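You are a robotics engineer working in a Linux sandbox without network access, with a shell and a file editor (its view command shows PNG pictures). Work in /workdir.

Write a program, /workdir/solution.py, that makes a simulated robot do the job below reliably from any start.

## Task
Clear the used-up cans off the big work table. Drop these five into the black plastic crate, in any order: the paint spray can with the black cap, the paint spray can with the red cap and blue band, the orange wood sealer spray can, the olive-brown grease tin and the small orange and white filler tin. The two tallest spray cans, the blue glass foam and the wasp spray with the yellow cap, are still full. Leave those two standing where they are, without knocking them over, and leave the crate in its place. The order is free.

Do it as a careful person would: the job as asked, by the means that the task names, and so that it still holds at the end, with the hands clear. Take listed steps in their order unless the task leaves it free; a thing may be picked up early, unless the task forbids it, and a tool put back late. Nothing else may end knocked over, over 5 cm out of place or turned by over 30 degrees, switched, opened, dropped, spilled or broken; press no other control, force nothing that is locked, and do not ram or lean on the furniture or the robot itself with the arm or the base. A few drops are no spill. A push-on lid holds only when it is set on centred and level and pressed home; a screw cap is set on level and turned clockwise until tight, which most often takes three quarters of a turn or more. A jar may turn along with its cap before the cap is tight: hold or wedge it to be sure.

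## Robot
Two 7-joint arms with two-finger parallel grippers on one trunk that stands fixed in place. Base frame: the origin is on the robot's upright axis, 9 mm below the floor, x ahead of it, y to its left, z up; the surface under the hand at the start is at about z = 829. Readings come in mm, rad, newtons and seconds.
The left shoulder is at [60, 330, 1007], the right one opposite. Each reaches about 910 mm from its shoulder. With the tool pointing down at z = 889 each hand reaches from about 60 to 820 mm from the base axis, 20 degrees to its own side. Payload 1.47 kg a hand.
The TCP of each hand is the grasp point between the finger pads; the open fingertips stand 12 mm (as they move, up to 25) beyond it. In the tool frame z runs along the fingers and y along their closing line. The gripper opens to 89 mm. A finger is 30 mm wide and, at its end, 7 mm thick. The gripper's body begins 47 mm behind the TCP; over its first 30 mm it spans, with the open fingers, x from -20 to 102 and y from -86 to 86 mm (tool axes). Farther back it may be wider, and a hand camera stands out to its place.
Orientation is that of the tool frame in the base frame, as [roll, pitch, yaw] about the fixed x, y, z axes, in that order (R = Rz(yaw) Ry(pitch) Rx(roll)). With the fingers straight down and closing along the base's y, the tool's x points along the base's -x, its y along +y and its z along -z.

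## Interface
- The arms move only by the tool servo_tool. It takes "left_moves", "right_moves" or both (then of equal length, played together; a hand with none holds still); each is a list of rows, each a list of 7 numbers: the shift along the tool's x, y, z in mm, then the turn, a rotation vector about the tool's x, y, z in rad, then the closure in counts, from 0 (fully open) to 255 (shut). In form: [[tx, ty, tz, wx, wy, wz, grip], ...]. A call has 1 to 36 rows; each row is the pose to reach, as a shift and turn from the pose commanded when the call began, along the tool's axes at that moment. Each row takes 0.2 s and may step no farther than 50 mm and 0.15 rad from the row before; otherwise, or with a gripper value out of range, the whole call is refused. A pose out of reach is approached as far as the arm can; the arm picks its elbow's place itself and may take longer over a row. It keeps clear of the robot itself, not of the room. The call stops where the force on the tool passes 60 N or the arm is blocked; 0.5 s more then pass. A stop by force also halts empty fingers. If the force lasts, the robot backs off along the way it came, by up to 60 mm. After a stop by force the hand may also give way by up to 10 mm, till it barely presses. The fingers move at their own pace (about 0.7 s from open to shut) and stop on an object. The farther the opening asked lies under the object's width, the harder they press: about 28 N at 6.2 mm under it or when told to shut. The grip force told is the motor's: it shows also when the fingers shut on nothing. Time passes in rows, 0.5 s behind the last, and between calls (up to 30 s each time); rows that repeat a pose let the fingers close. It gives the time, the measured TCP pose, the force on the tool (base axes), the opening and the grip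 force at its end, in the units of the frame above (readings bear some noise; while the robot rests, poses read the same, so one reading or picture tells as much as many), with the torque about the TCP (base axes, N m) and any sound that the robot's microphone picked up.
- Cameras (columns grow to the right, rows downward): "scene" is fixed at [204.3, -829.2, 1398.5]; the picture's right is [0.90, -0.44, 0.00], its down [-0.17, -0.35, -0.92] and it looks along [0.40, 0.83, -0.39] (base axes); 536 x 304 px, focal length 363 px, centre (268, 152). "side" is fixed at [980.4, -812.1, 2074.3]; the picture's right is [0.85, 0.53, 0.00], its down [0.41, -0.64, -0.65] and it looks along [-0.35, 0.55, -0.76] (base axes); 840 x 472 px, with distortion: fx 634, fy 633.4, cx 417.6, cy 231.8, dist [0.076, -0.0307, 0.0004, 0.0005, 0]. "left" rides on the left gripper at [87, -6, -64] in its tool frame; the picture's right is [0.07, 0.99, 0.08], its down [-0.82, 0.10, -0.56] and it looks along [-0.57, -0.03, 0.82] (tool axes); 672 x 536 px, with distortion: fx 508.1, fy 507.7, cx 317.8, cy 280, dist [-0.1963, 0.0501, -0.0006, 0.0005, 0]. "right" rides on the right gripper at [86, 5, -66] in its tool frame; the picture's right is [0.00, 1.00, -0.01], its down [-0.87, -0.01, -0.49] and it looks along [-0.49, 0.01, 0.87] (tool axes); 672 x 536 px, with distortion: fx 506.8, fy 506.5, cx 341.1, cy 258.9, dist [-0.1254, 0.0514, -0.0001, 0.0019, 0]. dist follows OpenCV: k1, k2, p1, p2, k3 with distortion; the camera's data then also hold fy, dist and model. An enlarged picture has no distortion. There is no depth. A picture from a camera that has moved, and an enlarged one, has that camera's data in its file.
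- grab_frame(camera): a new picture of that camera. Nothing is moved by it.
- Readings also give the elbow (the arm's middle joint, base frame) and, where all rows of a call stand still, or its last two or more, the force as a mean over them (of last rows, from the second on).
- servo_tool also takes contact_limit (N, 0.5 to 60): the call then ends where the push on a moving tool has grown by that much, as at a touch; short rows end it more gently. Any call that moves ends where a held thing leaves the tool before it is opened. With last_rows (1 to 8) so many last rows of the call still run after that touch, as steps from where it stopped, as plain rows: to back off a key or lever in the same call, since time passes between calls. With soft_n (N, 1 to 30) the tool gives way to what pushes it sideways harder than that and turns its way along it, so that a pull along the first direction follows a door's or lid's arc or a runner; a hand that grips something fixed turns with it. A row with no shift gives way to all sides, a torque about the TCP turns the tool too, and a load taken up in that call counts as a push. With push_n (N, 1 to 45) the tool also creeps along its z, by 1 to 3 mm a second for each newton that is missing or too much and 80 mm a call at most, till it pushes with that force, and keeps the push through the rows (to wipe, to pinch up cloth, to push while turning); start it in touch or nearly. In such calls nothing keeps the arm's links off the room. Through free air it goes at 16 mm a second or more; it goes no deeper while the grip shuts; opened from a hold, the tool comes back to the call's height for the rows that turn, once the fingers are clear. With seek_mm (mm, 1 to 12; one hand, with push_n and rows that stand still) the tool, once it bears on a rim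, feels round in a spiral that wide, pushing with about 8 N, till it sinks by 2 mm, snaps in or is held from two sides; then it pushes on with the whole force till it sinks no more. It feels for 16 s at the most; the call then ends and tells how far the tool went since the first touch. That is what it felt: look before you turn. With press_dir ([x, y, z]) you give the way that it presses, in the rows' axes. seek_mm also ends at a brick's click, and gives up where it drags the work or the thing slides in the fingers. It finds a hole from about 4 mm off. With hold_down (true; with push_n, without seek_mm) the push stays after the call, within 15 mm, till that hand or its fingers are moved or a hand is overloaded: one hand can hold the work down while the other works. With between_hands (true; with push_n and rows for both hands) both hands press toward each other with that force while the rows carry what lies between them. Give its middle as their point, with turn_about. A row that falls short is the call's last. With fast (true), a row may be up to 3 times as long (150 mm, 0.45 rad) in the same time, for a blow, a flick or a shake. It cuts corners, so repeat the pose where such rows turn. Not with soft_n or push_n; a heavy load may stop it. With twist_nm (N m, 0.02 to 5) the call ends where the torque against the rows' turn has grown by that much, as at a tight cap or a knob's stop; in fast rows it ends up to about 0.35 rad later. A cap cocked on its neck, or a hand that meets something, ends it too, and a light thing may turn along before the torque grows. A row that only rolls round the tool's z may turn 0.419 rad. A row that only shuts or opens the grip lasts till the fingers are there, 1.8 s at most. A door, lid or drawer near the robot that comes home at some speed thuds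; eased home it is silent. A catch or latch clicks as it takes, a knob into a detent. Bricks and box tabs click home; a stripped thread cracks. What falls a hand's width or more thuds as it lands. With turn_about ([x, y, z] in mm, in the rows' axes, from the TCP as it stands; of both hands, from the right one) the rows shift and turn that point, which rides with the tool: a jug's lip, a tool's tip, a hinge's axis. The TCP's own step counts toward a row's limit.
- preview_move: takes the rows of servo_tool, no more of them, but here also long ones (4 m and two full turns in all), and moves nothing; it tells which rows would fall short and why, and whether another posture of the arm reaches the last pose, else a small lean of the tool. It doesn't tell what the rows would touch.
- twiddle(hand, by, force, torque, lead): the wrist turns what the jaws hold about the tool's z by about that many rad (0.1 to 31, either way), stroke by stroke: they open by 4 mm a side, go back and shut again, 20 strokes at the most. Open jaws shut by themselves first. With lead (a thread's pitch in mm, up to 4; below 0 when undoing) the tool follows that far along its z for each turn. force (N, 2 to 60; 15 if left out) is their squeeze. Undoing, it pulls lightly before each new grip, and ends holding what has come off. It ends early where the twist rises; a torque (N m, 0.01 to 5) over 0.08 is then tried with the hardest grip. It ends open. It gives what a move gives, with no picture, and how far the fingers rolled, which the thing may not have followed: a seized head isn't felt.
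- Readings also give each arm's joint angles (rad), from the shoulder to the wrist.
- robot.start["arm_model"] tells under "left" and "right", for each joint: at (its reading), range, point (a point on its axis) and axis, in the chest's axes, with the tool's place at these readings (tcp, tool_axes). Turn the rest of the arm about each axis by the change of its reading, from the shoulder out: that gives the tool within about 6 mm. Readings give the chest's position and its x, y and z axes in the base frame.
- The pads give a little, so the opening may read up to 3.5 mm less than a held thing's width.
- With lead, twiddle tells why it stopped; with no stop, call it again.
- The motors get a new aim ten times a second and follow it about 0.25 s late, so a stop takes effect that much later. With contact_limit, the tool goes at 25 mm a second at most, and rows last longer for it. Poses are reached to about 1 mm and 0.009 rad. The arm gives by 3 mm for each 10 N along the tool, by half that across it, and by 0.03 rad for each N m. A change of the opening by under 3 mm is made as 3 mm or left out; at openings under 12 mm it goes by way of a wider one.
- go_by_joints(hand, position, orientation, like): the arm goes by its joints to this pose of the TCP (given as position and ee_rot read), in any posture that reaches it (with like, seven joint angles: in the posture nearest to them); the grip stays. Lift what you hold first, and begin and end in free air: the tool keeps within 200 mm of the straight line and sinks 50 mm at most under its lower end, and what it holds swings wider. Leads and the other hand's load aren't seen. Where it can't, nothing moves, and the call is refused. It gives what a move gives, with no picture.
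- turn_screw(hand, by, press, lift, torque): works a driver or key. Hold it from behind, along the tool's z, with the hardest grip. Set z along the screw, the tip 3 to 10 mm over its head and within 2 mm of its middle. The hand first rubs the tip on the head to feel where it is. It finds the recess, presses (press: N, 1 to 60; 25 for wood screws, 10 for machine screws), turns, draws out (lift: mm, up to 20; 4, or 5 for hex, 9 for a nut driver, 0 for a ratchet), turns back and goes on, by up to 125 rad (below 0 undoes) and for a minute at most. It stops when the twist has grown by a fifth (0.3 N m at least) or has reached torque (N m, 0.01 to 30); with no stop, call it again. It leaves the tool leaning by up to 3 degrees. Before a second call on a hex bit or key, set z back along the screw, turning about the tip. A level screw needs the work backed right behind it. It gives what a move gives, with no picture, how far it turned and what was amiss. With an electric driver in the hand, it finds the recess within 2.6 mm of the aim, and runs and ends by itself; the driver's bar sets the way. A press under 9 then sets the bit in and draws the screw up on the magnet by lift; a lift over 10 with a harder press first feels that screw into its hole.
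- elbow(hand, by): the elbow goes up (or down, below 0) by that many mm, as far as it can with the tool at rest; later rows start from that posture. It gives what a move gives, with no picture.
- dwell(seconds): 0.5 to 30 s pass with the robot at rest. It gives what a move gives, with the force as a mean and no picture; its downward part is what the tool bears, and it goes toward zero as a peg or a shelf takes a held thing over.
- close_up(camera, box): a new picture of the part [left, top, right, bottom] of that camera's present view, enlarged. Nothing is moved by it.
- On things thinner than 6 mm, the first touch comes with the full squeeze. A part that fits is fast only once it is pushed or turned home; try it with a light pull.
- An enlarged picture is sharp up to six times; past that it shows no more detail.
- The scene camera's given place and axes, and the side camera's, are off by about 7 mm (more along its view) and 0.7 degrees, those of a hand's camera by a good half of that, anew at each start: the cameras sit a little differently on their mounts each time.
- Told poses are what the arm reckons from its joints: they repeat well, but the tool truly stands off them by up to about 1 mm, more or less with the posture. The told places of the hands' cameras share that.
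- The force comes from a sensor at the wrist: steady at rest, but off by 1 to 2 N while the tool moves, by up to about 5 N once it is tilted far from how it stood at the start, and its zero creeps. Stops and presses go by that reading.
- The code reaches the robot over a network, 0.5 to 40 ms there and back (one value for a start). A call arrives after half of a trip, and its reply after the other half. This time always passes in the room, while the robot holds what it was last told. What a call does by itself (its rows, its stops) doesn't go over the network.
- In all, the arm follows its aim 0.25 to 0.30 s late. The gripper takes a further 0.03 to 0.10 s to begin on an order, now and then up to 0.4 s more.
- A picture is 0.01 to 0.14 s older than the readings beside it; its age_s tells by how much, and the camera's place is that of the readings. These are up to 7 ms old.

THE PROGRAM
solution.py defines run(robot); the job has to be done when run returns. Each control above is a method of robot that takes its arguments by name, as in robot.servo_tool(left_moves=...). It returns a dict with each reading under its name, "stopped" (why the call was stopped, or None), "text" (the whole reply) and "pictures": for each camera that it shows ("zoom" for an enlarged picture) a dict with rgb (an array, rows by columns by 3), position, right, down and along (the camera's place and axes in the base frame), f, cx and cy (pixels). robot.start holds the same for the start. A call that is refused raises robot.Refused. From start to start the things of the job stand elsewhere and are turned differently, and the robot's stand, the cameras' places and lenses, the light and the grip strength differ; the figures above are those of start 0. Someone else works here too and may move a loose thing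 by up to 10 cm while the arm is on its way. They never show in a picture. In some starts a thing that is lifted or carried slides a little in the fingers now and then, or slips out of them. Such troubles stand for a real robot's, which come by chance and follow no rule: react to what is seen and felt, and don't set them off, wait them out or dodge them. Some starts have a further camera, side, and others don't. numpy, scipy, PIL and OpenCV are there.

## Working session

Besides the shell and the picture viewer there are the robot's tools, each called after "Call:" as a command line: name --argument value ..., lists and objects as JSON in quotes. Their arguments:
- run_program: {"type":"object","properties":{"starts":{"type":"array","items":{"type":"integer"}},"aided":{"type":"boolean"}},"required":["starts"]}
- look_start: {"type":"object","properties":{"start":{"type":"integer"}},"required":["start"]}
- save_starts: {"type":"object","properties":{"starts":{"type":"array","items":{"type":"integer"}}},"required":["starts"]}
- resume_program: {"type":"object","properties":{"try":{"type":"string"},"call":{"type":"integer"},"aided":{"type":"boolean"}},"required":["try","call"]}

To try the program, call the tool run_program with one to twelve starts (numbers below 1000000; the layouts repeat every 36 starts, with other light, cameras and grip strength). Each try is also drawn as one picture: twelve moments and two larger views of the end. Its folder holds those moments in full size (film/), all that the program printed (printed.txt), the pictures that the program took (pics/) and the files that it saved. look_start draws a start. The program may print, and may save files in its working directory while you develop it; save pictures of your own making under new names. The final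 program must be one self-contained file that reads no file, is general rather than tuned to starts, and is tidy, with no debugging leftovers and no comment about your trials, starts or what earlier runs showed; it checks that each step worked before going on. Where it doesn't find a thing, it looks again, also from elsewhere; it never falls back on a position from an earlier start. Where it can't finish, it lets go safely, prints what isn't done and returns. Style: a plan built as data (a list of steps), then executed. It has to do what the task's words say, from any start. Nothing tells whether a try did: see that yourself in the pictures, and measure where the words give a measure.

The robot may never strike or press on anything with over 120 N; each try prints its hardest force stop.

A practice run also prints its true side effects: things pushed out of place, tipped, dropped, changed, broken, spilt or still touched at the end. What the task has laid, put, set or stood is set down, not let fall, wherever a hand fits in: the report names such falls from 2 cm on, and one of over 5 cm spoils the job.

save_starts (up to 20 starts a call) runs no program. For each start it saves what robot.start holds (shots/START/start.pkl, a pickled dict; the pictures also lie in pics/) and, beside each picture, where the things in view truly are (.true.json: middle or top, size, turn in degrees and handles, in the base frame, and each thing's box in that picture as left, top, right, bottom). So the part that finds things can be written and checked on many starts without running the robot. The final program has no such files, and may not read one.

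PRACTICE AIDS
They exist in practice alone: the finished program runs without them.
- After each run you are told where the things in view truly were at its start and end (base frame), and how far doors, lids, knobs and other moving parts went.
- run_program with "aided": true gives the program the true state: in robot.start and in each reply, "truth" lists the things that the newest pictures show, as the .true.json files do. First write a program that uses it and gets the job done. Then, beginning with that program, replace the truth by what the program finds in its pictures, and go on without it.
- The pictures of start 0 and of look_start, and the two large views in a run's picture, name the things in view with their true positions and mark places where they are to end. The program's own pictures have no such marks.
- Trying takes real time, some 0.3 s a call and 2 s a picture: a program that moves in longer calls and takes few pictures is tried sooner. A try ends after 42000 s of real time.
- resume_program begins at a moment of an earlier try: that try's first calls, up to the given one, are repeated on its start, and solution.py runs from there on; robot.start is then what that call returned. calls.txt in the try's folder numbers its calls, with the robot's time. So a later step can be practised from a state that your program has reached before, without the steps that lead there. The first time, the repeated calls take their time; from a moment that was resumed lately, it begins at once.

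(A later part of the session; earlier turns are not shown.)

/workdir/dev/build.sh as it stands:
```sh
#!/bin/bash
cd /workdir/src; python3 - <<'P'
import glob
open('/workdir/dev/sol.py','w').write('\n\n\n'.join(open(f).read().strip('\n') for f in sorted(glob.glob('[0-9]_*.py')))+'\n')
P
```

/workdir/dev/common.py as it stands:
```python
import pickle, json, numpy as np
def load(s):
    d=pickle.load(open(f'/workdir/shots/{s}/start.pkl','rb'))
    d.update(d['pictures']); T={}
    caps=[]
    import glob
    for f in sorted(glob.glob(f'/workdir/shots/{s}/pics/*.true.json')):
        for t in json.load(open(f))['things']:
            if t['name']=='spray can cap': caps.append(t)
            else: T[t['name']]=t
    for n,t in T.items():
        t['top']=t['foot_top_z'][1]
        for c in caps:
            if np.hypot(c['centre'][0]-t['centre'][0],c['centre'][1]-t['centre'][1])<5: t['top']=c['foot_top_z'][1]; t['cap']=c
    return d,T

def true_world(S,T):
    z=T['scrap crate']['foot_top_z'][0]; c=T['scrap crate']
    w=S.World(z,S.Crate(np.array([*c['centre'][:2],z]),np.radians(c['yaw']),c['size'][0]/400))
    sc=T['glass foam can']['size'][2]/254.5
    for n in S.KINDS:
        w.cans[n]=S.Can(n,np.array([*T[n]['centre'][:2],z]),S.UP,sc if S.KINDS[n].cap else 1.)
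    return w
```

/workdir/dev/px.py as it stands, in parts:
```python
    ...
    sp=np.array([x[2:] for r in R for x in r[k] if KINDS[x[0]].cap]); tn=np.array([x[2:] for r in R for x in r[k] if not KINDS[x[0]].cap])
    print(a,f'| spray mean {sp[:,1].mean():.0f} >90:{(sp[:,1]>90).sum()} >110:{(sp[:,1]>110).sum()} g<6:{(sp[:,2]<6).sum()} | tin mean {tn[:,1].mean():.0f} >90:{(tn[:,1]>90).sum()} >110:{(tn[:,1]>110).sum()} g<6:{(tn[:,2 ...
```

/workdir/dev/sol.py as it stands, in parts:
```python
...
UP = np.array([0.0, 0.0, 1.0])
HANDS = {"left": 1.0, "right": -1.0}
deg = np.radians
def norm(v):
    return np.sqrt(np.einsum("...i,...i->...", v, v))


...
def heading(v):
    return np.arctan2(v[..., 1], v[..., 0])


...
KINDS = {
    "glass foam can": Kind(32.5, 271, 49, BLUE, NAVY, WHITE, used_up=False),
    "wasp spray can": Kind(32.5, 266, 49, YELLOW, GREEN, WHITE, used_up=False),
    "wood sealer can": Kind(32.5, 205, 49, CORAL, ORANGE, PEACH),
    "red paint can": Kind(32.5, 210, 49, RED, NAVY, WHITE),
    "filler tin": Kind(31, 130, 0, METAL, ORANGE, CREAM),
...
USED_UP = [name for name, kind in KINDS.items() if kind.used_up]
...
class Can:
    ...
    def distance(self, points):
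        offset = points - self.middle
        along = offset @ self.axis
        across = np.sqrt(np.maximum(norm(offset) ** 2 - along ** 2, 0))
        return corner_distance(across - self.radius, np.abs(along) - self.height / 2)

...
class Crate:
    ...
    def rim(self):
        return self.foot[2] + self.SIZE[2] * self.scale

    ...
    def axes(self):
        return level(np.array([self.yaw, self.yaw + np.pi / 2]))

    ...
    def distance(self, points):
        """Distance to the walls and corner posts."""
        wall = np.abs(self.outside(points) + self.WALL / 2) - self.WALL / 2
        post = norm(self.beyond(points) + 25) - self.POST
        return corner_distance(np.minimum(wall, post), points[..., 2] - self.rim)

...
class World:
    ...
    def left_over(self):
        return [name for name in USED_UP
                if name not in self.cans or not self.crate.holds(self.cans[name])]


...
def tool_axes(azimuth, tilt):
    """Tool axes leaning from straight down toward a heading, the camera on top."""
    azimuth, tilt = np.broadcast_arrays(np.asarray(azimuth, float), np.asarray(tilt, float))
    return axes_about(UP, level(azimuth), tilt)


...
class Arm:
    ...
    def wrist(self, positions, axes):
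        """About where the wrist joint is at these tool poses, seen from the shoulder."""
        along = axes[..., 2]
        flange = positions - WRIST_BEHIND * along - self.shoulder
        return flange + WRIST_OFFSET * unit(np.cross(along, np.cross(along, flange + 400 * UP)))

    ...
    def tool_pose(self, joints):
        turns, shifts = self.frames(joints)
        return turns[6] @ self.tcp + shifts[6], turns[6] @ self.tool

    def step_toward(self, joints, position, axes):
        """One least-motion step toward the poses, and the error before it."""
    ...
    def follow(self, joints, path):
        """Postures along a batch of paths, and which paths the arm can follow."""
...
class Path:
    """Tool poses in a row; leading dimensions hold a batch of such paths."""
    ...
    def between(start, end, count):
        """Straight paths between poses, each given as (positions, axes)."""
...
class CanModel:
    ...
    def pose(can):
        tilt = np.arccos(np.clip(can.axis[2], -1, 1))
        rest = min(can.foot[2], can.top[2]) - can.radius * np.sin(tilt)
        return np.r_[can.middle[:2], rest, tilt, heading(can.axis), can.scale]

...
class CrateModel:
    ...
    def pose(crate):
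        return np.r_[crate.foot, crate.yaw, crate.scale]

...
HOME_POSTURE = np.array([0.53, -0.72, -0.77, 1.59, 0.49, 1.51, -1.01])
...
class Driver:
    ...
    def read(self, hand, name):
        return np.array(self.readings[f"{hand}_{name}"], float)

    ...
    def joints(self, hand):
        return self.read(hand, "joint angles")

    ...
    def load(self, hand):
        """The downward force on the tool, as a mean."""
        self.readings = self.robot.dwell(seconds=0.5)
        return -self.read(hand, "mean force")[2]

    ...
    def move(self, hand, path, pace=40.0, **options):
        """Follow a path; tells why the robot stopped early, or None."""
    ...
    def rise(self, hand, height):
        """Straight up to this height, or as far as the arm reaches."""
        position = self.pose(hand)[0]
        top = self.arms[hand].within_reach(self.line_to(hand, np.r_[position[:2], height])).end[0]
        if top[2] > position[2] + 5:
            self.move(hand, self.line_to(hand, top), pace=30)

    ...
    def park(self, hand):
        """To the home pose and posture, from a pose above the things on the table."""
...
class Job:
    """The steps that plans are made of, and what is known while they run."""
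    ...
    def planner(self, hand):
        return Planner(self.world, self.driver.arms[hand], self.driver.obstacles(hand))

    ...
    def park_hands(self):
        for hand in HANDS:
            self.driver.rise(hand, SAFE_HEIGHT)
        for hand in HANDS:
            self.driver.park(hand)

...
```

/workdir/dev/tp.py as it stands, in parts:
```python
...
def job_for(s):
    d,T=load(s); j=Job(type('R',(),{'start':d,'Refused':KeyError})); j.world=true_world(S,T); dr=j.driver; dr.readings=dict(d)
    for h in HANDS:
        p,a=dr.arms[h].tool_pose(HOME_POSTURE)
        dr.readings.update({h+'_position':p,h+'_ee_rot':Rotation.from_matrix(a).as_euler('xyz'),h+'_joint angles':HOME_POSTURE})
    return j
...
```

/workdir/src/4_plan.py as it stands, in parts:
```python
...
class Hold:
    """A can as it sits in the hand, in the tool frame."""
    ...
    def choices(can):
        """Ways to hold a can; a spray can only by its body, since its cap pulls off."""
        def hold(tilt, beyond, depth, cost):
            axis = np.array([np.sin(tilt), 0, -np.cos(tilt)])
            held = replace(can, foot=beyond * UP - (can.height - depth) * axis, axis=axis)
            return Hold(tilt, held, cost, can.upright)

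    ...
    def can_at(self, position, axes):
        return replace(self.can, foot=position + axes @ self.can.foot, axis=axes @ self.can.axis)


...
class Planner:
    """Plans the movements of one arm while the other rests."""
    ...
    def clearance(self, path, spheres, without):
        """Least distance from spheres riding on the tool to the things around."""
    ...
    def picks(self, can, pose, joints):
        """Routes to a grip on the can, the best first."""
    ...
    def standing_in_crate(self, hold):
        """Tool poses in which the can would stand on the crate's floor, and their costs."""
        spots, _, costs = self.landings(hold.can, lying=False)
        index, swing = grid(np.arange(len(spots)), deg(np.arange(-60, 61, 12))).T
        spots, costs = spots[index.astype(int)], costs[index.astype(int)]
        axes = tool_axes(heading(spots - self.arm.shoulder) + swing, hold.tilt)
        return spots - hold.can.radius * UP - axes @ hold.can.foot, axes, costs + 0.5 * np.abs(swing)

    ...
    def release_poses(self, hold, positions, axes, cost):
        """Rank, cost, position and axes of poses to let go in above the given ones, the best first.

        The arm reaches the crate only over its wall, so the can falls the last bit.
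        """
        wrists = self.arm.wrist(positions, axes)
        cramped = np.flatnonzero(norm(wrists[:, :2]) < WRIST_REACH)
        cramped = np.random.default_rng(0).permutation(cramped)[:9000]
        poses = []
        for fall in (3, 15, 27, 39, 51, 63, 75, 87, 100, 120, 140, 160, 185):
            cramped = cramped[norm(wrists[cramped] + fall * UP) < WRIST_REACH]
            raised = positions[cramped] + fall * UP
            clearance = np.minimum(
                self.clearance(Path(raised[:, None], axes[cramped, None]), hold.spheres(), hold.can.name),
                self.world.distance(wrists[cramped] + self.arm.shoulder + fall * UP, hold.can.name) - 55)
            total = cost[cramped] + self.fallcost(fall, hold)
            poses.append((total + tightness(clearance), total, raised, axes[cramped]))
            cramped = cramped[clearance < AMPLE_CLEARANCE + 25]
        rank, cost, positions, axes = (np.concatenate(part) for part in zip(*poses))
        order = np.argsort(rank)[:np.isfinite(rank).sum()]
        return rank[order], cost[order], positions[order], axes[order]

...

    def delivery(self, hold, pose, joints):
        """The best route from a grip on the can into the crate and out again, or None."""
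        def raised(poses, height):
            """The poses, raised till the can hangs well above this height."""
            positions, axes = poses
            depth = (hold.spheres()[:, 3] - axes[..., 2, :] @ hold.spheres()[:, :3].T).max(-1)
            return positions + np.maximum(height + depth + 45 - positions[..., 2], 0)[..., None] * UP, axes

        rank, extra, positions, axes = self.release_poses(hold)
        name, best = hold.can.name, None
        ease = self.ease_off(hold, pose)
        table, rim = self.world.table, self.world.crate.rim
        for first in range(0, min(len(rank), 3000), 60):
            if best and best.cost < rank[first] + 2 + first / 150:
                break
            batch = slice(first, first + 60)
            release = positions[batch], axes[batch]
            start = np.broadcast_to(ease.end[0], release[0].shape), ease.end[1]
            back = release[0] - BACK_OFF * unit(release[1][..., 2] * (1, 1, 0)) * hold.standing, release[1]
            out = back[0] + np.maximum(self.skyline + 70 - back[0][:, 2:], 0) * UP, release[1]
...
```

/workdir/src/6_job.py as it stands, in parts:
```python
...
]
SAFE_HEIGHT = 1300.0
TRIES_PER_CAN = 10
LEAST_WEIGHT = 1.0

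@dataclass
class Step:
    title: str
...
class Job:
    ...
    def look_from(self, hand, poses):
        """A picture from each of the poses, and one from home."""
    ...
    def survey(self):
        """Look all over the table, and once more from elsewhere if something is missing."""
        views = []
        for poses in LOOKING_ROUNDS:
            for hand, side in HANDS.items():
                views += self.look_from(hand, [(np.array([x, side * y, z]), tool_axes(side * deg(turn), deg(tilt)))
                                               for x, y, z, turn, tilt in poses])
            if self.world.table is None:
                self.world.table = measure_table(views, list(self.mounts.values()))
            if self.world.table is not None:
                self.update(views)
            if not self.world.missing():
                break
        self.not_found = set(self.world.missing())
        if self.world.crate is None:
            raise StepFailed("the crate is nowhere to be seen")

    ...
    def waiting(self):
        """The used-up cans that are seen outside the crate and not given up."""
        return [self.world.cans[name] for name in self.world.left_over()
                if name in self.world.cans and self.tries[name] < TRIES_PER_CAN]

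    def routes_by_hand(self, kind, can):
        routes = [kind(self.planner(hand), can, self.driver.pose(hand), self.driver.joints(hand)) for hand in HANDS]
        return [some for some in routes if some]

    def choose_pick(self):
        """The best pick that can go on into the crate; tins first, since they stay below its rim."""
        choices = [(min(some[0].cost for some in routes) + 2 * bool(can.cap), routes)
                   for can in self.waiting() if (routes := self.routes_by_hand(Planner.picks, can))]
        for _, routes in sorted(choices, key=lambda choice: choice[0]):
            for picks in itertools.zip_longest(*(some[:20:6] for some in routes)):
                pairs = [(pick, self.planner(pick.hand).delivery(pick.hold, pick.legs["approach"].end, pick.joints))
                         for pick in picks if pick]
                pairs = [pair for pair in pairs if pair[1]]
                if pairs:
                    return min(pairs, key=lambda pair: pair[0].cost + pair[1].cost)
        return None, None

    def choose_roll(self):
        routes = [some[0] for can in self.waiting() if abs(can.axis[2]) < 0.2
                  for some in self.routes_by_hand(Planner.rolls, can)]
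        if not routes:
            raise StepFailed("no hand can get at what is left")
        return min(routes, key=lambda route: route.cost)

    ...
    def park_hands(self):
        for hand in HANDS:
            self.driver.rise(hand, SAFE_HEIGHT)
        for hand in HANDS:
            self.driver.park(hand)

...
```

```bash
cd /workdir; python3 - <<'E'
p='src/4_plan.py'; s=open(p).read()
s=s.replace("self.fallcost(fall, hold)","0.012 * fall + (fall / 60) ** 2")
s=s.replace('''    def delivery(self, hold, pose, joints):
        """The best route from a grip on the can into the crate and out again, or None."""
''','''    def delivery(self, hold, pose, joints):
        """The best route from a grip on the can into the crate and out again, or None.

        A can that was taken standing is let go standing: held level by one end, it may swing in the fingers.
        """
        ways = [self.standing_in_crate] if hold.standing else [self.standing_in_crate, self.lying_in_crate]
        routes = [self.route_to(self.release_poses(hold, *way(hold)), hold, pose, joints) for way in ways]
        return min(filter(None, routes), key=lambda route: route.cost, default=None)

    def route_to(self, releases, hold, pose, joints):
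        """The best route from a grip on the can to one of the poses to let go in, and away from it."""
''').replace("rank, extra, positions, axes = self.release_poses(hold)","rank, extra, positions, axes = releases")
open(p,'w').write(s)
E
sed -i 's/+ 2 \* bool(can.cap), routes)/+ 0.5 * bool(can.cap), routes)/' src/6_job.py; cd dev; ./build.sh
(timeout 570 python3 tp.py 0 2 4 6 8 10 12 14 16 18 20 22 24 > o1.txt 2>&1 & timeout 570 python3 tp.py 1 3 5 7 9 11 13 15 17 19 21 23 25 > o2.txt 2>&1; wait); cat o1.txt o2.txt
```

```text
0 [863  17] gl 0/5 f39|fr 0/5 f63|rr 0/7 f63|bl 0/10 f87|wl 0/13 f140| t21
2 [850  52] gl 0/5 f27|bl 0/5 f75|rr 0/6 f51|wr 0/10 f100|fr 2/10 f120| t18
4 [ 862 -200] gr 1/3 f3|rr 0/4 f27|fr 0/6 f63|wl 0/8 f87|br 1/6 f87| t15
6 [ 769 -158] fr 0/4 f15|gr 1/4 f3|rr 0/4 f27|bl 0/5 f75|wl 0/5 f63| t21
8 [777  58] gl 0/4 f15|bl 0/5 f51|rr 0/7 f51|wr 0/5 f63|fl 1/6 f87| t35
10 [836 -87] rr 0/4 f3|gr 3/3 f15|wl 1/4 f39|fr 1/7 f51|br 0/8 f63| t20
12 [847  14] fl 1/5 f3|gl 1/4 f15|rr 0/5 f63|bl 0/6 f87|wr 2/11 f140| t30
14 [ 849 -184] fr 0/6 f39|gr 0/4 f27|rr 0/4 f63|bl 0/6 f87|wl 0/26 f160 g-11| t21
16 [867 -81] gr 0/3 f27|fr 1/4 f39|bl 0/7 f75|rl 0/5 f75|wr 1/6 f87| t17
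18 [ 842 -137] gr 0/3 f3|fr 1/3 f15|rr 0/6 f63|bl 0/8 f100|wl 1/29 f185 g-8| t13
20 [858  33] gl 1/4 f39|fr 1/13 f87|rr 0/7 f63|bl 0/7 f100|wl 0/8 f51| t18
22 [ 860 -110] gr 0/5 f15|rr 0/3 f15|fr 1/5 f51|br 1/5 f75|wl 1/8 f75| t21
24 [823  10] fr 0/3 f15|gr 1/3 f27|bl 0/5 f51|rl 1/4 f63|wr 0/5 f87| t45
1 [832  78] fr 0/4 f63|gr 0/5 f51|rr 0/6 f51|bl 0/7 f63|wr 0/7 f87| t24
3 [ 813 -167] gl 0/4 f39|fr 1/4 f15|rr 0/4 f39|br 1/5 f75|wl 6/4 f51| t29
5 [825 -35] fr 0/3 f15|bl 0/6 f75|gl 0/7 f75|rr 0/4 f51|wl 0/8 f100| t17
7 [ 859 -111] fr 1/6 f15|rr 0/4 f39|gr 1/5 f39|bl 0/8 f87|wr 0/6 f87| t14
9 [ 864 -106] fr 1/5 f51|rr 0/5 f39|wr 1/4 f51|gr 0/11 f140|br 0/11 f140| t14
11 [830 -31] fr 0/6 f63|gr 0/5 f51|rr 0/6 f75|br 1/8 f87|wl 0/7 f75| t15
13 [ 796 -176] fr 1/3 f3|gr 1/3 f3|rr 0/4 f51|bl 0/5 f63|wr 1/3 f39| t40
15 [803  18] fr 0/3 f3|gr 0/3 f15|rr 0/6 f51|wl 0/5 f63|br 0/5 f75| t16
17 [864  -5] fr 0/7 f63|gl 0/3 f27|rr 0/6 f63|wr 0/7 f63|br 1/9 f100| t17
19 [887 -42] fr 0/5 f51|gr 1/4 f39|rr 0/6 f75|br 1/7 f100|wr 0/6 f75| t19
21 [880 -77] gl 1/5 f51|fr 1/6 f51|rr 0/6 f75|bl 0/10 f100|wr 0/7 f87| t16
23 [826  -6] gl 0/5 f27|fr 0/6 f51|rr 0/7 f63|bl 0/7 f75|wr 0/8 f63| t23
25 [746 -90] fl 0/3 f15|gl 1/3 f15|rr 0/5 f39|bl 0/6 f75|wl 0/5 f51| t34
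```

```bash
cd /workdir/dev; cat > p17.py <<'E'
from tp import *
np.set_printoptions(precision=0,suppress=True,linewidth=200)
for a in sys.argv[1:]:
    s,ns=a.split(':'); s=int(s); j=job_for(s); w0=j.world; w=pickle.load(open(f'/tmp/w{s}.pkl','rb'))
    for n in USED_UP:
        if n[0] in ns: w.cans[n]=w0.cans[n]
    j.world=w; n=[n for n in USED_UP if n[0]==ns[0]][0]
    print(a,w.crate.foot[:2],[(k[:2],*c.foot[:2].astype(int).tolist()) for k,c in w.cans.items()])
    for h in HANDS:
        P=j.planner(h); rs=P.picks(w.cans[n],j.driver.pose(h),j.driver.joints(h))
        hold=rs[0].hold if rs else Hold.choices(w.cans[n])[0]
        rel=P.release_poses(hold,*P.standing_in_crate(hold)); c=hold.can_at(rel[2][0],rel[3][0])
        print(' ',h,'pick',len(rs),rs and round(rs[0].cost,1),f'tilt {np.degrees(hold.tilt):.0f} rank {rel[0][0]:.1f}',c.foot-[0,0,w.crate.floor],np.degrees(heading(rel[3][0][:,2])).round())
        if not rs: continue
        log=[]; tp_=Planner.try_paths
        def spy(self,joints,path,sph,name):
            cost,e=tp_(self,joints,path,sph,name); po,able=self.arm.follow(joints,path)
            log.append(f'{able.sum()}/{(self.clearance(path,sph,name)>5).sum()}/{cost.min():.1f}'); return cost,e
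        Planner.try_paths=spy; r=P.route_to([x[:60] for x in rel],hold,rs[0].legs['approach'].end,rs[0].joints); Planner.try_paths=tp_
        print('     able/clear/cost',*log,r and round(r.cost,1))
E
python3 p17.py 14:w 18:w 0:w 12:w 9:gb 2:wf
```

```text
14:w [ 849. -184.] [('gl', 815, 125), ('wa', 603, -216), ('wo', 543, -67), ('re', 792, -291), ('fi', 876, -266), ('bl', 790, -86), ('gr', 816, -165)]
  left pick 56 0.4 tilt 63 rank 8.5 [858. -57. 100.] -26.0
     able/clear/cost 12/0/inf 12/12/0.0 12/11/0.4 12/12/0.0 12/11/0.4 12/12/0.0 12/11/0.4 12/12/0.0 25.8
  right pick 45 0.6 tilt 63 rank 5.3 [ 916. -163.   75.] 35.0
     able/clear/cost 13/0/inf 24/55/0.0 0/56/inf 60/55/0.0 0/55/inf 60/55/0.0 0/54/inf 60/55/0.0 None
18:w [ 842. -137.] [('gl', 505, 113), ('wa', 541, -327), ('wo', 616, 145), ('re', 774, -54), ('fi', 858, -39), ('bl', 774, -169), ('gr', 893, -170)]
  left pick 41 0.5 tilt 63 rank 8.9 [ 825. -104.  100.] -18.0
     able/clear/cost 0/0/inf 0/59/inf 0/47/inf 0/59/inf 0/59/inf 0/59/inf 0/59/inf 0/59/inf None
  right pick 0 [] tilt 63 rank 3.6 [ 893. -252.   75.] 29.0
0:w [863.  17.] [('gl', 515, 111), ('wa', 606, -237), ('wo', 512, 212), ('re', 807, -77), ('fi', 811, 8), ('bl', 766, 70), ('gr', 840, 103)]
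  left pick 62 0.4 tilt 63 rank 3.0 [919. 111.  63.] -26.0
     able/clear/cost 0/0/inf 0/54/inf 16/60/inf 23/54/inf 36/60/inf 40/54/3.1 36/60/inf 45/54/1.0 None
  right pick 0 [] tilt 63 rank 6.8 [899. -97. 120.] 4.0
12:w [847.  14.] [('gl', 389, 146), ('wa', 581, -131), ('wo', 629, 6), ('re', 795, -105), ('fi', 875, 49), ('bl', 781, 5), ('gr', 786, 89)]
  left pick 0 [] tilt 63 rank 3.2 [882. 132.  75.] -14.0
  right pick 15 2.0 tilt 63 rank 6.5 [877. -96. 120.] 40.0
     able/clear/cost 14/0/inf 14/58/0.0 18/26/1.5 14/58/0.0 18/60/1.5 18/58/0.0 28/59/1.5 18/58/0.0 10.8
9:gb [ 864. -106.] [('gl', 570, 61), ('wa', 566, -407), ('wo', 795, -186), ('re', 797, -72), ('fi', 896, -206), ('bl', 476, 9), ('gr', 536, -73)]Traceback (most recent call last):
  File "/workdir/dev/p17.py", line 12, in <module>
    rel=P.release_poses(hold,*P.standing_in_crate(hold)); c=hold.can_at(rel[2][0],rel[3][0])
                                                                        ~~~~~~^^^
IndexError: index 0 is out of bounds for axis 0 with size 0
```

```bash
cd /workdir/dev; cat > p18.py <<'E'
from tp import *
np.set_printoptions(precision=2,suppress=True,linewidth=200)
for a in sys.argv[1:]:
    s,ns,h=a.split(':'); s=int(s); j=job_for(s); w0=j.world; w=pickle.load(open(f'/tmp/w{s}.pkl','rb'))
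    for n in USED_UP:
        if n[0] in ns: w.cans[n]=w0.cans[n]
    j.world=w; n=[n for n in USED_UP if n[0]==ns[0]][0]
    P=j.planner(h); rs=P.picks(w.cans[n],j.driver.pose(h),j.driver.joints(h)); hold=rs[0].hold
    rel=P.release_poses(hold,*P.standing_in_crate(hold)); log=[]; tp_=Planner.try_paths
    def spy(self,joints,path,sph,name): log.append((joints,path)); return tp_(self,joints,path,sph,name)
    Planner.try_paths=spy; r=P.route_to([x[:1] for x in rel],hold,rs[0].legs['approach'].end,rs[0].joints); Planner.try_paths=tp_
    jo,path=log[4]; po,_=P.arm.follow(jo,path); po=po[0]; path=path[0]
    _,err=P.arm.step_toward(po,path.positions,path.axes); print(a)
    for k in range(1,35,3): print('  ',k,path.positions[k].round(),int(np.degrees(heading(path.axes[k][:,2]))),po[k],f'e{err[k]*300:.0f} w{norm(P.arm.wrist(path.positions[k],path.axes[k])):.0f}')
print(P.arm.range.T)
E
python3 p18.py 14:w:right 18:w:left 0:w:left
```

```text
14:w:right
   1 [ 537.  -70. 1025.] 22 [ 0.58 -0.06  0.09  2.57  0.52 -0.51 -0.33] e0 w297
   4 [ 537.  -70. 1110.] 22 [-0.1  -0.27  0.8   2.31  1.41 -0.16 -1.11] e3 w326
   7 [ 537.  -70. 1196.] 22 [-0.48 -0.6   0.91  2.23  1.07  0.29 -0.66] e0 w373
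   10 [ 593.  -84. 1196.] 24 [-0.57 -0.37  0.96  2.11  1.02  0.23 -0.77] e0 w406
   13 [ 649.  -99. 1196.] 26 [-0.73 -0.13  1.11  1.97  0.82  0.17 -0.75] e0 w445
   16 [ 705. -113. 1196.] 28 [-0.7   0.19  1.09  1.84  0.17  0.13 -0.37] e0 w489
   19 [ 761. -128. 1196.] 30 [-0.51  0.39  0.91  1.61 -0.01  0.21 -0.34] e0 w536
   22 [ 817. -143. 1196.] 31 [-0.38  0.61  0.83  1.3  -0.09  0.34 -0.39] e0 w585
   25 [ 873. -157. 1182.] 33 [-0.22  0.87  0.79  0.87 -0.15  0.52 -0.48] e0 w632
   28 [ 910. -167. 1021.] 35 [-0.24  1.13  0.84  0.91 -0.15  0.32 -0.68] e0 w631
   31 [ 910. -167. 1027.] 35 [-0.23  1.13  0.84  0.9  -0.15  0.33 -0.68] e0 w631
   34 [ 910. -167. 1029.] 35 [-0.23  1.12  0.84  0.9  -0.15  0.33 -0.68] e0 w632
18:w:left
   1 [ 615.  151. 1010.] -84 [ 2.14 -0.61 -1.94  1.88  0.68  0.9  -1.81] e0 w483
   4 [ 615.  151. 1097.] -84 [ 2.09 -0.5  -1.87  1.76  0.69  1.05 -1.67] e0 w506
   7 [ 615.  151. 1183.] -84 [ 2.09 -0.45 -1.85  1.58  0.67  1.18 -1.51] e0 w540
   10 [ 646.  113. 1183.] -74 [ 2.19 -0.4  -1.87  1.62  0.72  0.93 -1.42] e0 w530
   13 [ 677.   75. 1183.] -64 [ 2.38 -0.39 -1.96  1.63  0.69  0.67 -1.28] e0 w528
   16 [ 707.   37. 1183.] -54 [ 2.65 -0.41 -2.13  1.58  0.55  0.44 -1.04] e0 w537
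   19 [ 738.   -1. 1183.] -44 [ 3.02 -0.45 -2.44  1.47  0.31  0.28 -0.66] e0 w558
   22 [ 769.  -39. 1183.] -34 [ 3.42 -0.55 -2.87  1.27  0.05  0.25 -0.21] e0 w589
   25 [ 799.  -77. 1183.] -24 [ 3.69 -0.77 -3.21  0.88 -0.11  0.39  0.18] e0 w630
   28 [ 820. -102. 1062.] -17 [ 3.82 -0.99 -3.45  0.87 -0.19  0.25  0.5 ] e0 w632
   31 [ 820. -102. 1063.] -17 [ 3.81 -0.99 -3.45  0.86 -0.19  0.25  0.5 ] e0 w632
   34 [ 820. -102. 1039.] -17 [ 3.83 -1.   -3.48  0.91 -0.2   0.2   0.53] e0 w628
0:w:left
   1 [ 511.  218. 1023.] -80 [ 1.31 -0.45 -1.36  2.27  0.81  1.   -1.93] e0 w388
   4 [ 511.  218. 1111.] -80 [ 1.14 -0.48 -1.14  2.14  0.74  1.11 -1.72] e0 w418
   7 [ 511.  218. 1199.] -80 [ 1.11 -0.48 -1.05  1.95  0.7   1.23 -1.53] e0 w461
   10 [ 571.  203. 1199.] -72 [ 1.24 -0.32 -1.18  1.87  0.83  1.11 -1.52] e0 w477
   13 [ 632.  187. 1199.] -64 [ 1.72 -0.09 -1.71  1.75  1.04  1.06 -1.53] e0 w497
   16 [ 692.  171. 1199.] -56 [ 2.14 -0.32 -1.9   1.65  0.75  0.72 -1.29] e0 w523
   19 [ 752.  156. 1199.] -48 [ 2.49 -0.45 -2.13  1.49  0.51  0.54 -1.04] e0 w556
   22 [ 813.  140. 1199.] -39 [ 2.82 -0.59 -2.39  1.23  0.27  0.47 -0.76] e0 w595
   25 [ 873.  125. 1177.] -31 [ 3.11 -0.82 -2.65  0.87  0.09  0.47 -0.5 ] e0 w632
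   28 [ 913.  114. 1014.] -26 [ 3.19 -1.07 -2.73  0.87  0.06  0.17 -0.47] e0 w632
   31 [ 913.  114. 1017.] -26 [ 3.19 -1.07 -2.73  0.87  0.06  0.18 -0.47] e0 w632
   34 [ 913.  114. 1014.] -26 [ 3.19 -1.07 -2.73  0.88  0.06  0.17 -0.47] e0 w632
[[-3.05 -2.02 -3.05 -0.05 -3.05 -1.66 -3.05]
 [ 3.05  2.06  3.05  3.16  3.05  3.11  3.05]]
```

```bash
cd /workdir/dev; cat > hook_ik.py <<'E'


def run(robot):
    np.set_printoptions(precision=2,suppress=True,linewidth=200)
    j=Job(robot); j.park_hands(); d=j.driver
    for h,way in (('left',[((615,151,1183),-84),((707,37,1183),-54),((738,-1,1183),-44),((769,-39,1183),-34),((799,-77,1183),-24),((820,-102,1062),-17)]),):
        for p,a in way:
            path=Path.between(d.pose(h),(np.array(p,float),tool_axes(deg(a),deg(63))),12)
            po,_=d.arms[h].follow(d.joints(h),path[None]); t=d.readings['time_s']
            st=d.move(h,path,35); print(p,st,d.joints(h),po[0,-1],f"miss {norm(d.pose(h)[0]-p):.1f} t{d.readings['time_s']-t:.1f}",d.readings['text'].split('\n')[-1][:100]*0)
        d.rise(h,1210); d.park(h); print(d.joints(h))
E
cat sol.py hook_ik.py > ../solution.py
```

```text
(no output)
```

Call:
run_program --starts '[18]' --aided true

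```text
start 18: the program ran to its end; ended at 30 s after 14 calls; force stops 0; side effects: none; picture: runs/027_start18/film.png
truly, at the start (base frame, mm): black paint can middle [628.0, 389.0, 900.0], turned -68.0 degrees; scrap crate middle [842.0, -137.0, 900.0], turned -90.0 degrees; red paint can middle [376.0, -470.0, 910.0], turned -104.0 degrees; wood sealer can middle [616.0, 145.0, 907.0], turned -176.0 degrees; grease tin middle [436.0, 1.0, 895.0], turned -78.0 degrees; filler tin middle [522.0, -181.0, 885.0], turned 42.0 degrees; glass foam can middle [505.0, 113.0, 938.0], turned 78.0 degrees; wasp spray can middle [541.0, -327.0, 935.0], turned 120.0 degrees; spray can cap middle [505.0, 113.0, 1048.0], turned 78.0 degrees; spray can cap middle [616.0, 145.0, 987.0], turned -176.0 degrees; spray can cap middle [541.0, -327.0, 1044.0], turned 120.0 degrees; spray can cap middle [628.0, 389.0, 973.0], turned -68.0 degrees; spray can cap middle [376.0, -470.0, 992.0], turned -104.0 degrees
truly, at the end (base frame, mm): black paint can middle [628.0, 389.0, 900.0], turned -68.0 degrees; scrap crate middle [842.0, -137.0, 900.0], turned -90.0 degrees; red paint can middle [376.0, -470.0, 910.0], turned -104.0 degrees; wood sealer can middle [616.0, 145.0, 907.0], turned -176.0 degrees; grease tin middle [436.0, 1.0, 895.0], turned -78.0 degrees; filler tin middle [522.0, -181.0, 885.0], turned 42.0 degrees; glass foam can middle [505.0, 113.0, 938.0], turned 78.0 degrees; wasp spray can middle [541.0, -327.0, 935.0], turned 120.0 degrees; spray can cap middle [541.0, -327.0, 1044.0], turned 120.0 degrees; spray can cap middle [376.0, -470.0, 992.0], turned -104.0 degrees
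truly, parts that move: right screw slides from 0 (shut) to 22 (open) mm: 0 at the start, 0 to 0 on the way, 0 at the end; left screw slides from 0 (shut) to 22 (open) mm: 0 at the start, 0 to 0 on the way, 0 at the end
(615, 151, 1183) None [ 0.42  0.23 -0.57  1.53  1.22  1.55 -1.73] [ 0.44  0.23 -0.6   1.54  1.23  1.55 -1.73] miss 1.0 t3.3 
(707, 37, 1183) None [ 0.7   0.29 -0.47  1.52  1.22  0.73 -1.34] [ 0.72  0.29 -0.5   1.52  1.23  0.73 -1.34] miss 1.3 t1.8 
(738, -1, 1183) None [ 0.83  0.43 -0.54  1.39  1.16  0.53 -1.1 ] [ 0.79  0.42 -0.49  1.39  1.14  0.52 -1.1 ] miss 0.9 t1.3 
(769, -39, 1183) None [ 0.9   0.62 -0.63  1.2   1.01  0.42 -0.74] [ 0.9   0.63 -0.65  1.19  1.02  0.43 -0.74] miss 1.1 t1.2 
(799, -77, 1183) None [ 0.89  0.91 -0.84  0.83  0.82  0.51 -0.21] [ 0.89  0.91 -0.84  0.83  0.84  0.51 -0.23] miss 0.5 t1.1 
(820, -102, 1062) None [ 0.91  1.15 -0.89  0.8   0.77  0.33  0.03] [ 0.92  1.16 -0.92  0.8   0.8   0.35  0.02] miss 1.5 t1.6 
[ 0.7  -0.84 -0.75  1.62  0.31  1.44 -0.89]
```

```bash
cd /workdir/dev; python3 - <<'E'
s=open('hook_ik.py').read()
s=s.replace("    for h,way in","    d.readings=robot.go_by_joints(hand='left',position=[615,151,1260],like=[2.09,-0.45,-1.85,1.58,0.67,1.18,-1.51],orientation=Rotation.from_matrix(tool_axes(deg(-84),deg(63))).as_euler('xyz').tolist())\n    for h,way in")
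open('hook_ik.py','w').write(s)
E
cat sol.py hook_ik.py > ../solution.py
```

```text
(no output)
```

Call:
run_program --starts '[18]' --aided true

```text
start 18: the program ran to its end; ended at 34 s after 17 calls; force stops 0; side effects: none; picture: runs/028_start18/film.png
truly, at the start (base frame, mm): black paint can middle [628.0, 389.0, 900.0], turned -68.0 degrees; scrap crate middle [842.0, -137.0, 900.0], turned -90.0 degrees; red paint can middle [376.0, -470.0, 910.0], turned -104.0 degrees; wood sealer can middle [616.0, 145.0, 907.0], turned -176.0 degrees; grease tin middle [436.0, 1.0, 895.0], turned -78.0 degrees; filler tin middle [522.0, -181.0, 885.0], turned 42.0 degrees; glass foam can middle [505.0, 113.0, 938.0], turned 78.0 degrees; wasp spray can middle [541.0, -327.0, 935.0], turned 120.0 degrees; spray can cap middle [505.0, 113.0, 1048.0], turned 78.0 degrees; spray can cap middle [616.0, 145.0, 987.0], turned -176.0 degrees; spray can cap middle [541.0, -327.0, 1044.0], turned 120.0 degrees; spray can cap middle [628.0, 389.0, 973.0], turned -68.0 degrees; spray can cap middle [376.0, -470.0, 992.0], turned -104.0 degrees
truly, at the end (base frame, mm): black paint can middle [628.0, 389.0, 900.0], turned -68.0 degrees; scrap crate middle [842.0, -137.0, 900.0], turned -90.0 degrees; red paint can middle [376.0, -470.0, 910.0], turned -104.0 degrees; wood sealer can middle [616.0, 145.0, 907.0], turned -176.0 degrees; grease tin middle [436.0, 1.0, 895.0], turned -78.0 degrees; filler tin middle [522.0, -181.0, 885.0], turned 42.0 degrees; glass foam can middle [505.0, 113.0, 938.0], turned 78.0 degrees; wasp spray can middle [541.0, -327.0, 935.0], turned 120.0 degrees; spray can cap middle [541.0, -327.0, 1044.0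], turned 120.0 degrees; spray can cap middle [376.0, -470.0, 992.0], turned -104.0 degrees
truly, parts that move: right screw slides from 0 (shut) to 22 (open) mm: 0 at the start, 0 to 0 on the way, 0 at the end
(615, 151, 1183) None [ 2.05 -0.51 -1.76  1.59  0.6   1.14 -1.48] [ 2.05 -0.51 -1.76  1.59  0.6   1.14 -1.47] miss 0.8 t1.3 
(707, 37, 1183) None [ 2.6  -0.43 -2.06  1.59  0.48  0.41 -0.99] [ 2.62 -0.42 -2.09  1.59  0.51  0.42 -1.  ] miss 2.1 t1.8 
(738, -1, 1183) None [ 2.98 -0.46 -2.4   1.48  0.23  0.28 -0.61] [ 2.99 -0.46 -2.41  1.48  0.25  0.27 -0.62] miss 0.7 t1.1 
(769, -39, 1183) None [ 3.06 -0.69 -2.33  1.22 -0.74  0.34  0.29] [ 3.39 -0.55 -2.83  1.27 -0.01  0.25 -0.17] miss 2.3 t1.2 
(799, -77, 1183) None [ 3.06 -1.01 -1.83  0.97 -1.5   0.69  0.59] [ 3.38 -0.84 -2.57  0.83 -0.86  0.51  0.5 ] miss 18.2 t1.1 
(820, -102, 1062) None [ 3.06 -1.17 -1.58  0.97 -1.82  0.82  0.65] [ 3.32 -1.18 -2.06  0.75 -1.75  0.68  0.93] miss 109.2 t1.0 
[ 0.52 -0.72 -0.77  1.59  0.5   1.51 -1.02]
```

```bash
cd /workdir/dev; cat > p19.py <<'E'
from tp import *
import multiprocessing as mp
H0=HOME_POSTURE.copy()
def starts(j,h):
    arm=j.driver.arms[h]; out=[H0,H0*[1,-1,1,1,1,1,1]+[-np.pi,0,np.pi,0,0,0,0]]
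    for q,(x,y,z,a,t) in (([0,.2,0,1.4,0,1,0],(640,250,1330,-15,60)),([0,-.5,0,1.6,0,1,0],(470,300,1350,-10,60))):
        q=np.array(q,float)
        for _ in range(30): q,e=arm.step_toward(q,np.array([x,y*HANDS[h],z]),tool_axes(deg(a*HANDS[h]),deg(t)))
        out.append(q)
    return out
def one(s):
    j=job_for(s); w=j.world; allc=dict(w.cans); res=[]
    for n in ('wood sealer can','grease tin','black paint can'):
        w.cans={k:c for k,c in allc.items() if k==n or k not in USED_UP}
        for h in HANDS:
            P=j.planner(h); row=[]; rels={}
            for q in starts(j,h):
                rs=P.picks(w.cans[n],P.arm.tool_pose(q),q)
                if not rs: row.append((99,99)); continue
                r=rs[0]; k=(r.hold.tilt,r.hold.cost)
                if k not in rels: rels[k]=P.release_poses(r.hold,*P.standing_in_crate(r.hold))
                d=P.route_to([x[:300:5] for x in rels[k]],r.hold,r.legs['approach'].end,r.joints)
                row.append((r.cost,r.cost+d.cost if d else 99))
            res.append(row)
    return res
np.set_printoptions(precision=2,suppress=True); print(*starts(job_for(0),'left'),sep='\n')
R=np.array(sum(mp.Pool(2).map(one,range(26),1),[])); np.save('/tmp/R.npy',R)
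best=R[...,1].min(1); ok=best<14; print(len(R),ok.sum())
for k in range(4): print(k,'picks',(R[ok,k,0]<99).sum(),'within1',(R[ok,k,1]<best[ok]+1).sum(),'within3',(R[ok,k,1]<best[ok]+3).sum(),'with0',(R[ok][:,[0,k],1].min(1)<best[ok]+1).sum())
E
time timeout 575 python3 p19.py
```

```text
[ 0.53 -0.72 -0.77  1.59  0.49  1.51 -1.01]
[-2.61  0.72  2.37  1.59  0.49  1.51 -1.01]
[ 0.04 -0.2   0.06  1.74  0.28  0.57 -0.31]
[ 0.11 -0.74 -0.05  2.09  0.1   0.75 -0.15]
156 146
0 picks 141 within1 117 within3 126 with0 117
1 picks 120 within1 97 within3 107 with0 122
2 picks 145 within1 137 within3 140 with0 143
3 picks 141 within1 115 within3 124 with0 130
real	3m27.018s
user	6m26.744s
sys	0m6.520s
```

```bash
cd /workdir/dev; python3 - <<'E'
from tp import *
np.set_printoptions(precision=2,suppress=True)
j=job_for(0); arm=j.driver.arms['left']; print(arm.tool_pose(HOME_POSTURE)[0])
for x,y,z,a,t in ((640,250,1330,-15,60),(700,300,1300,0,55),(620,330,1300,0,40),(680,200,1300,-10,50),(680,150,1300,-15,50),(650,200,1300,0,50),(650,280,1300,15,50)):
    pose=np.array([x,y,z*1.]),tool_axes(deg(a),deg(t))
    po,able=arm.follow(HOME_POSTURE,Path.between(arm.tool_pose(HOME_POSTURE),pose,12)[None]); q=po[0,-1]
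    po2,_=arm.follow(HOME_POSTURE,Path(*arm.tool_pose(np.linspace(HOME_POSTURE,q,25)))[None])
    print((x,y,z,a,t),q,able,po2[0,-1])
E
```

```text
[ 380.33  437.61 1400.03]
(640, 250, 1330, -15, 60) [ 0.2  -0.2  -0.08  1.75  0.21  0.56 -0.27] [ True] [ 0.27 -0.2  -0.14  1.75  0.19  0.56 -0.25]
(700, 300, 1300, 0, 55) [ 0.14  0.   -0.09  1.56 -0.08  0.62  0.1 ] [ True] [ 0.24  0.   -0.18  1.56 -0.08  0.62  0.1 ]
(620, 330, 1300, 0, 40) [ 0.14 -0.11 -0.12  1.51 -0.02  1.05  0.01] [ True] [ 0.22 -0.11 -0.2   1.51 -0.04  1.05  0.02]
(680, 200, 1300, -10, 50) [ 0.23  0.02 -0.02  1.47 -0.04  0.77  0.06] [ True] [ 0.34  0.02 -0.13  1.47 -0.04  0.77  0.05]
(680, 150, 1300, -15, 50) [ 0.29  0.07  0.    1.42 -0.03  0.78  0.04] [ True] [ 0.41  0.07 -0.13  1.42 -0.01  0.78  0.03]
(650, 200, 1300, 0, 50) [-0.03 -0.07  0.29  1.56 -0.26  0.81  0.37] [ True] [ 0.15 -0.06  0.12  1.56 -0.28  0.81  0.38]
(650, 280, 1300, 15, 50) [-0.22 -0.09  0.38  1.57 -0.39  0.88  0.56] [ True] [ 0.02 -0.08  0.16  1.56 -0.42  0.88  0.58]
```

```bash
cd /workdir; python3 - <<'E'
p='src/6_job.py'; s=open(p).read()
a=s.index('    def routes_by_hand('); b=s.index('    def choose_roll(')
s=s[:a]+'''    def routes(self, kind, can):
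        """Lists of routes to the can: for each hand from home, and by way of a pose that brings the elbow forward."""
        for hand in HANDS:
            planner, home = self.planner(hand), self.driver.pose(hand)
            for start in (home, pose_for(hand, *AHEAD)):
                swing = Path.between(home, start, 12)
                postures, _ = planner.arm.follow(self.driver.joints(hand), swing[None])
                routes = kind(planner, can, start, postures[0, -1])
                for route in routes:
                    route.legs["hover"] = swing + route.legs["hover"]
                if routes:
                    yield routes

    def choose_pick(self):
        """The best pick and delivery of the can that is easiest to get at; tins first, which stay below the rim."""
        choices = [(min(some[0].cost for some in routes) + 0.5 * bool(can.cap), routes)
                   for can in self.waiting() if (routes := list(self.routes(Planner.picks, can)))]
        for _, routes in sorted(choices, key=lambda choice: choice[0]):
            pairs = []
            for picks in itertools.zip_longest(*(some[:20:6] for some in routes)):
                for pick in filter(None, picks):
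                    if delivery := self.planner(pick.hand).delivery(pick.hold, pick.legs["approach"].end, pick.joints):
                        pairs.append((pick, delivery))
                if any(delivery.cost < FAIR_DELIVERY for _, delivery in pairs):
                    break
            if pairs:
                return min(pairs, key=lambda pair: pair[0].cost + pair[1].cost)
        return None, None

'''+s[b:]
s=s.replace("self.routes_by_hand(Planner.rolls","self.routes(Planner.rolls")
s=s.replace("SAFE_HEIGHT = 1300.0\n","AHEAD = (640, 250, 1330, -15, 60)\nSAFE_HEIGHT = 1300.0\nFAIR_DELIVERY = 8.0\n")
s=s.replace('''@dataclass
class Step:''','''def pose_for(hand, x, y, z, turn, tilt):
    side = HANDS[hand]
    return np.array([x, side * y, z]), tool_axes(side * deg(turn), deg(tilt))


@dataclass
class Step:''')
s=s.replace('''            for hand, side in HANDS.items():
                views += self.look_from(hand, [(np.array([x, side * y, z]), tool_axes(side * deg(turn), deg(tilt)))
                                               for x, y, z, turn, tilt in poses])
''','''            for hand in HANDS:
                views += self.look_from(hand, [pose_for(hand, *pose) for pose in poses])
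''')
open(p,'w').write(s)
E
cd dev; ./build.sh
(timeout 570 python3 tp.py 0 2 4 6 8 10 12 14 16 18 20 22 24 > o1.txt 2>&1 & timeout 570 python3 tp.py 1 3 5 7 9 11 13 15 17 19 21 23 25 > o2.txt 2>&1; wait); cat o1.txt o2.txt | grep -E "f1[0-9][0-9]|NO|Err"; cat o1.txt o2.txt | wc -l
```

```text
0 [863  17] gl 0/4 f27|fr 0/5 f63|rl 0/5 f63|bl 0/6 f75|wr 3/8 f100| t42
2 [850  52] gl 0/5 f27|fl 1/4 f39|bl 0/5 f63|rr 0/7 f63|wr 0/11 f120| t55
14 [ 849 -184] fr 0/5 f27|gr 0/4 f27|rr 0/4 f63|bl 0/6 f87|wr 0/8 f100| t49
18 [ 842 -137] gr 0/3 f3|fr 0/3 f15|rr 0/6 f63|bl 0/7 f100|wl 1/13 f140| t33
5 [825 -35] fr 0/3 f15|gl 0/4 f27|bl 0/5 f75|rr 0/4 f51|wl 1/7 f100| t31
9 [ 864 -106] fr 0/4 f39|rr 0/5 f39|br 1/6 f75|gl 0/7 f63|wr 0/8 f120| t32
17 [864  -5] gl 0/3 f3|fl 1/6 f63|rr 0/5 f51|wr 0/10 f87|bl 0/12 f140| t75
19 [887 -42] fr 0/5 f51|gr 1/4 f39|rr 0/6 f75|br 0/7 f100|wr 0/6 f75| t35
21 [880 -77] fr 0/6 f39|gl 1/5 f51|rr 0/4 f63|bl 1/7 f100|wl 0/8 f87| t40
23 [826  -6] gl 0/4 f15|fr 0/6 f27|rr 0/6 f63|bl 0/8 f75|wr 0/7 f100| t69
23
```

```bash
cd /workdir/dev; cat > px2.py <<'E'
from tp import *
import multiprocessing as mp, inspect, textwrap
base=Planner.landings; routes0=Job.routes
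src=textwrap.dedent(inspect.getsource(Job.choose_pick)).replace('0.5 * bool(can.cap)','PRIOR(self,can,routes)'); exec(src,S.__dict__); Job.choose_pick=S.choose_pick
def sim(s,P,cache):
    def landings(self,can,lying):
        sp,h,c=base(self,can,lying); o=sp-self.world.crate.foot
        k='s' if can.cap else 't'
        return sp,h,c-P['x'+k]*o[:,0]-P['y'+k]*o[:,1]*HANDS[self.arm.hand]
    Planner.landings=landings
    S.PRIOR=lambda self,can,routes: P['cap']*bool(can.cap)+P['far']*HANDS[min(routes,key=lambda r:r[0].cost)[0].hand]*self.world.crate.foot[1]/100+P['one']*len({r[0].hand for r in routes})
    j=job_for(s); w=j.world; res=[]
    def routes(self,kind,can):
        key=(can.name,tuple(w.left_over()))
        if key not in cache: cache[key]=[r[:20] for r in routes0(self,kind,can)]
        return cache[key]
    Job.routes=routes
    while w.left_over():
        r,dl=j.choose_pick()
        if not r: res+=[(n,'-',0,250,-50) for n in w.left_over()]; break
        can=r.hold.can_at(*dl.legs['lower'].end); n=can.name
        new=replace(can,foot=np.r_[can.foot[:2],w.crate.floor]); gap=w.distance(new.foot+40*UP,n)-can.radius
        res.append((n,r.hand,r.cost,can.foot[2]-w.crate.floor,gap)); w.cans[n]=new
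    return res
def one(s):
    f=f'/tmp/pd{s}.pkl'; cache=pickle.load(open(f,'rb')) if os.path.exists(f) else {}
    out=[sim(s,P,cache) for P in PS]; pickle.dump(cache,open(f,'wb')); return out
D=dict(xs=0,ys=0,xt=0,yt=0,cap=.5,far=0,one=0)
PS=[{**D,**eval('dict('+a+')')} for a in sys.argv[1:]]
L=[0,2,4,5,7,9,11,12,14,16,17,18,19,20,21,23]
R=mp.Pool(2).map(one,L,1)
for k,a in enumerate(sys.argv[1:]):
    sp=np.array([x[2:] for r in R for x in r[k] if KINDS[x[0]].cap]); tn=np.array([x[2:] for r in R for x in r[k] if not KINDS[x[0]].cap])
    print(a,f'| spray mean {sp[:,1].mean():.0f} >90:{(sp[:,1]>90).sum()} >110:{(sp[:,1]>110).sum()} g<6:{(sp[:,2]<6).sum()} | tin mean {tn[:,1].mean():.0f} >90:{(tn[:,1]>90).sum()} >110:{(tn[:,1]>110).sum()} g<6:{(tn[:,2]<6).sum()} | pick>2:{(np.r_[sp,tn][:,0]>2).sum()}',[s for s,r in zip(L,R) if any(x[3]>110 or x[4]<3 for x in r[k])])
E
time python3 px2.py "cap=.5" "xs=.01,ys=.012" "xs=.01,ys=.012,cap=-.5" "xs=.01,ys=.012,xt=-.015,yt=-.008" "xs=.01,ys=.012,xt=-.015,yt=-.008,cap=1,one=.5,far=.2"
```

```text
Still running in the background as job /tmp/bash_jobs.1000/8007d6a727c6 (pid 6285).
```

```bash
cat /tmp/bash_jobs.1000/8007d6a727c6/stdout
```

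```text
cap=.5 | spray mean 78 >90:11 >110:4 g<6:0 | tin mean 32 >90:0 >110:0 g<6:0 | pick>2:1 [2, 9, 17, 18]
xs=.01,ys=.012 | spray mean 74 >90:5 >110:1 g<6:0 | tin mean 31 >90:0 >110:0 g<6:0 | pick>2:0 [2]
xs=.01,ys=.012,cap=-.5 | spray mean 67 >90:2 >110:0 g<6:0 | tin mean 70 >90:5 >110:3 g<6:0 | pick>2:3 [17, 20]
xs=.01,ys=.012,xt=-.015,yt=-.008 | spray mean 72 >90:6 >110:1 g<6:1 | tin mean 53 >90:1 >110:0 g<6:0 | pick>2:1 [17]
xs=.01,ys=.012,xt=-.015,yt=-.008,cap=1,one=.5,far=.2 | spray mean 71 >90:4 >110:2 g<6:2 | tin mean 52 >90:1 >110:0 g<6:0 | pick>2:1 [17, 18]
```

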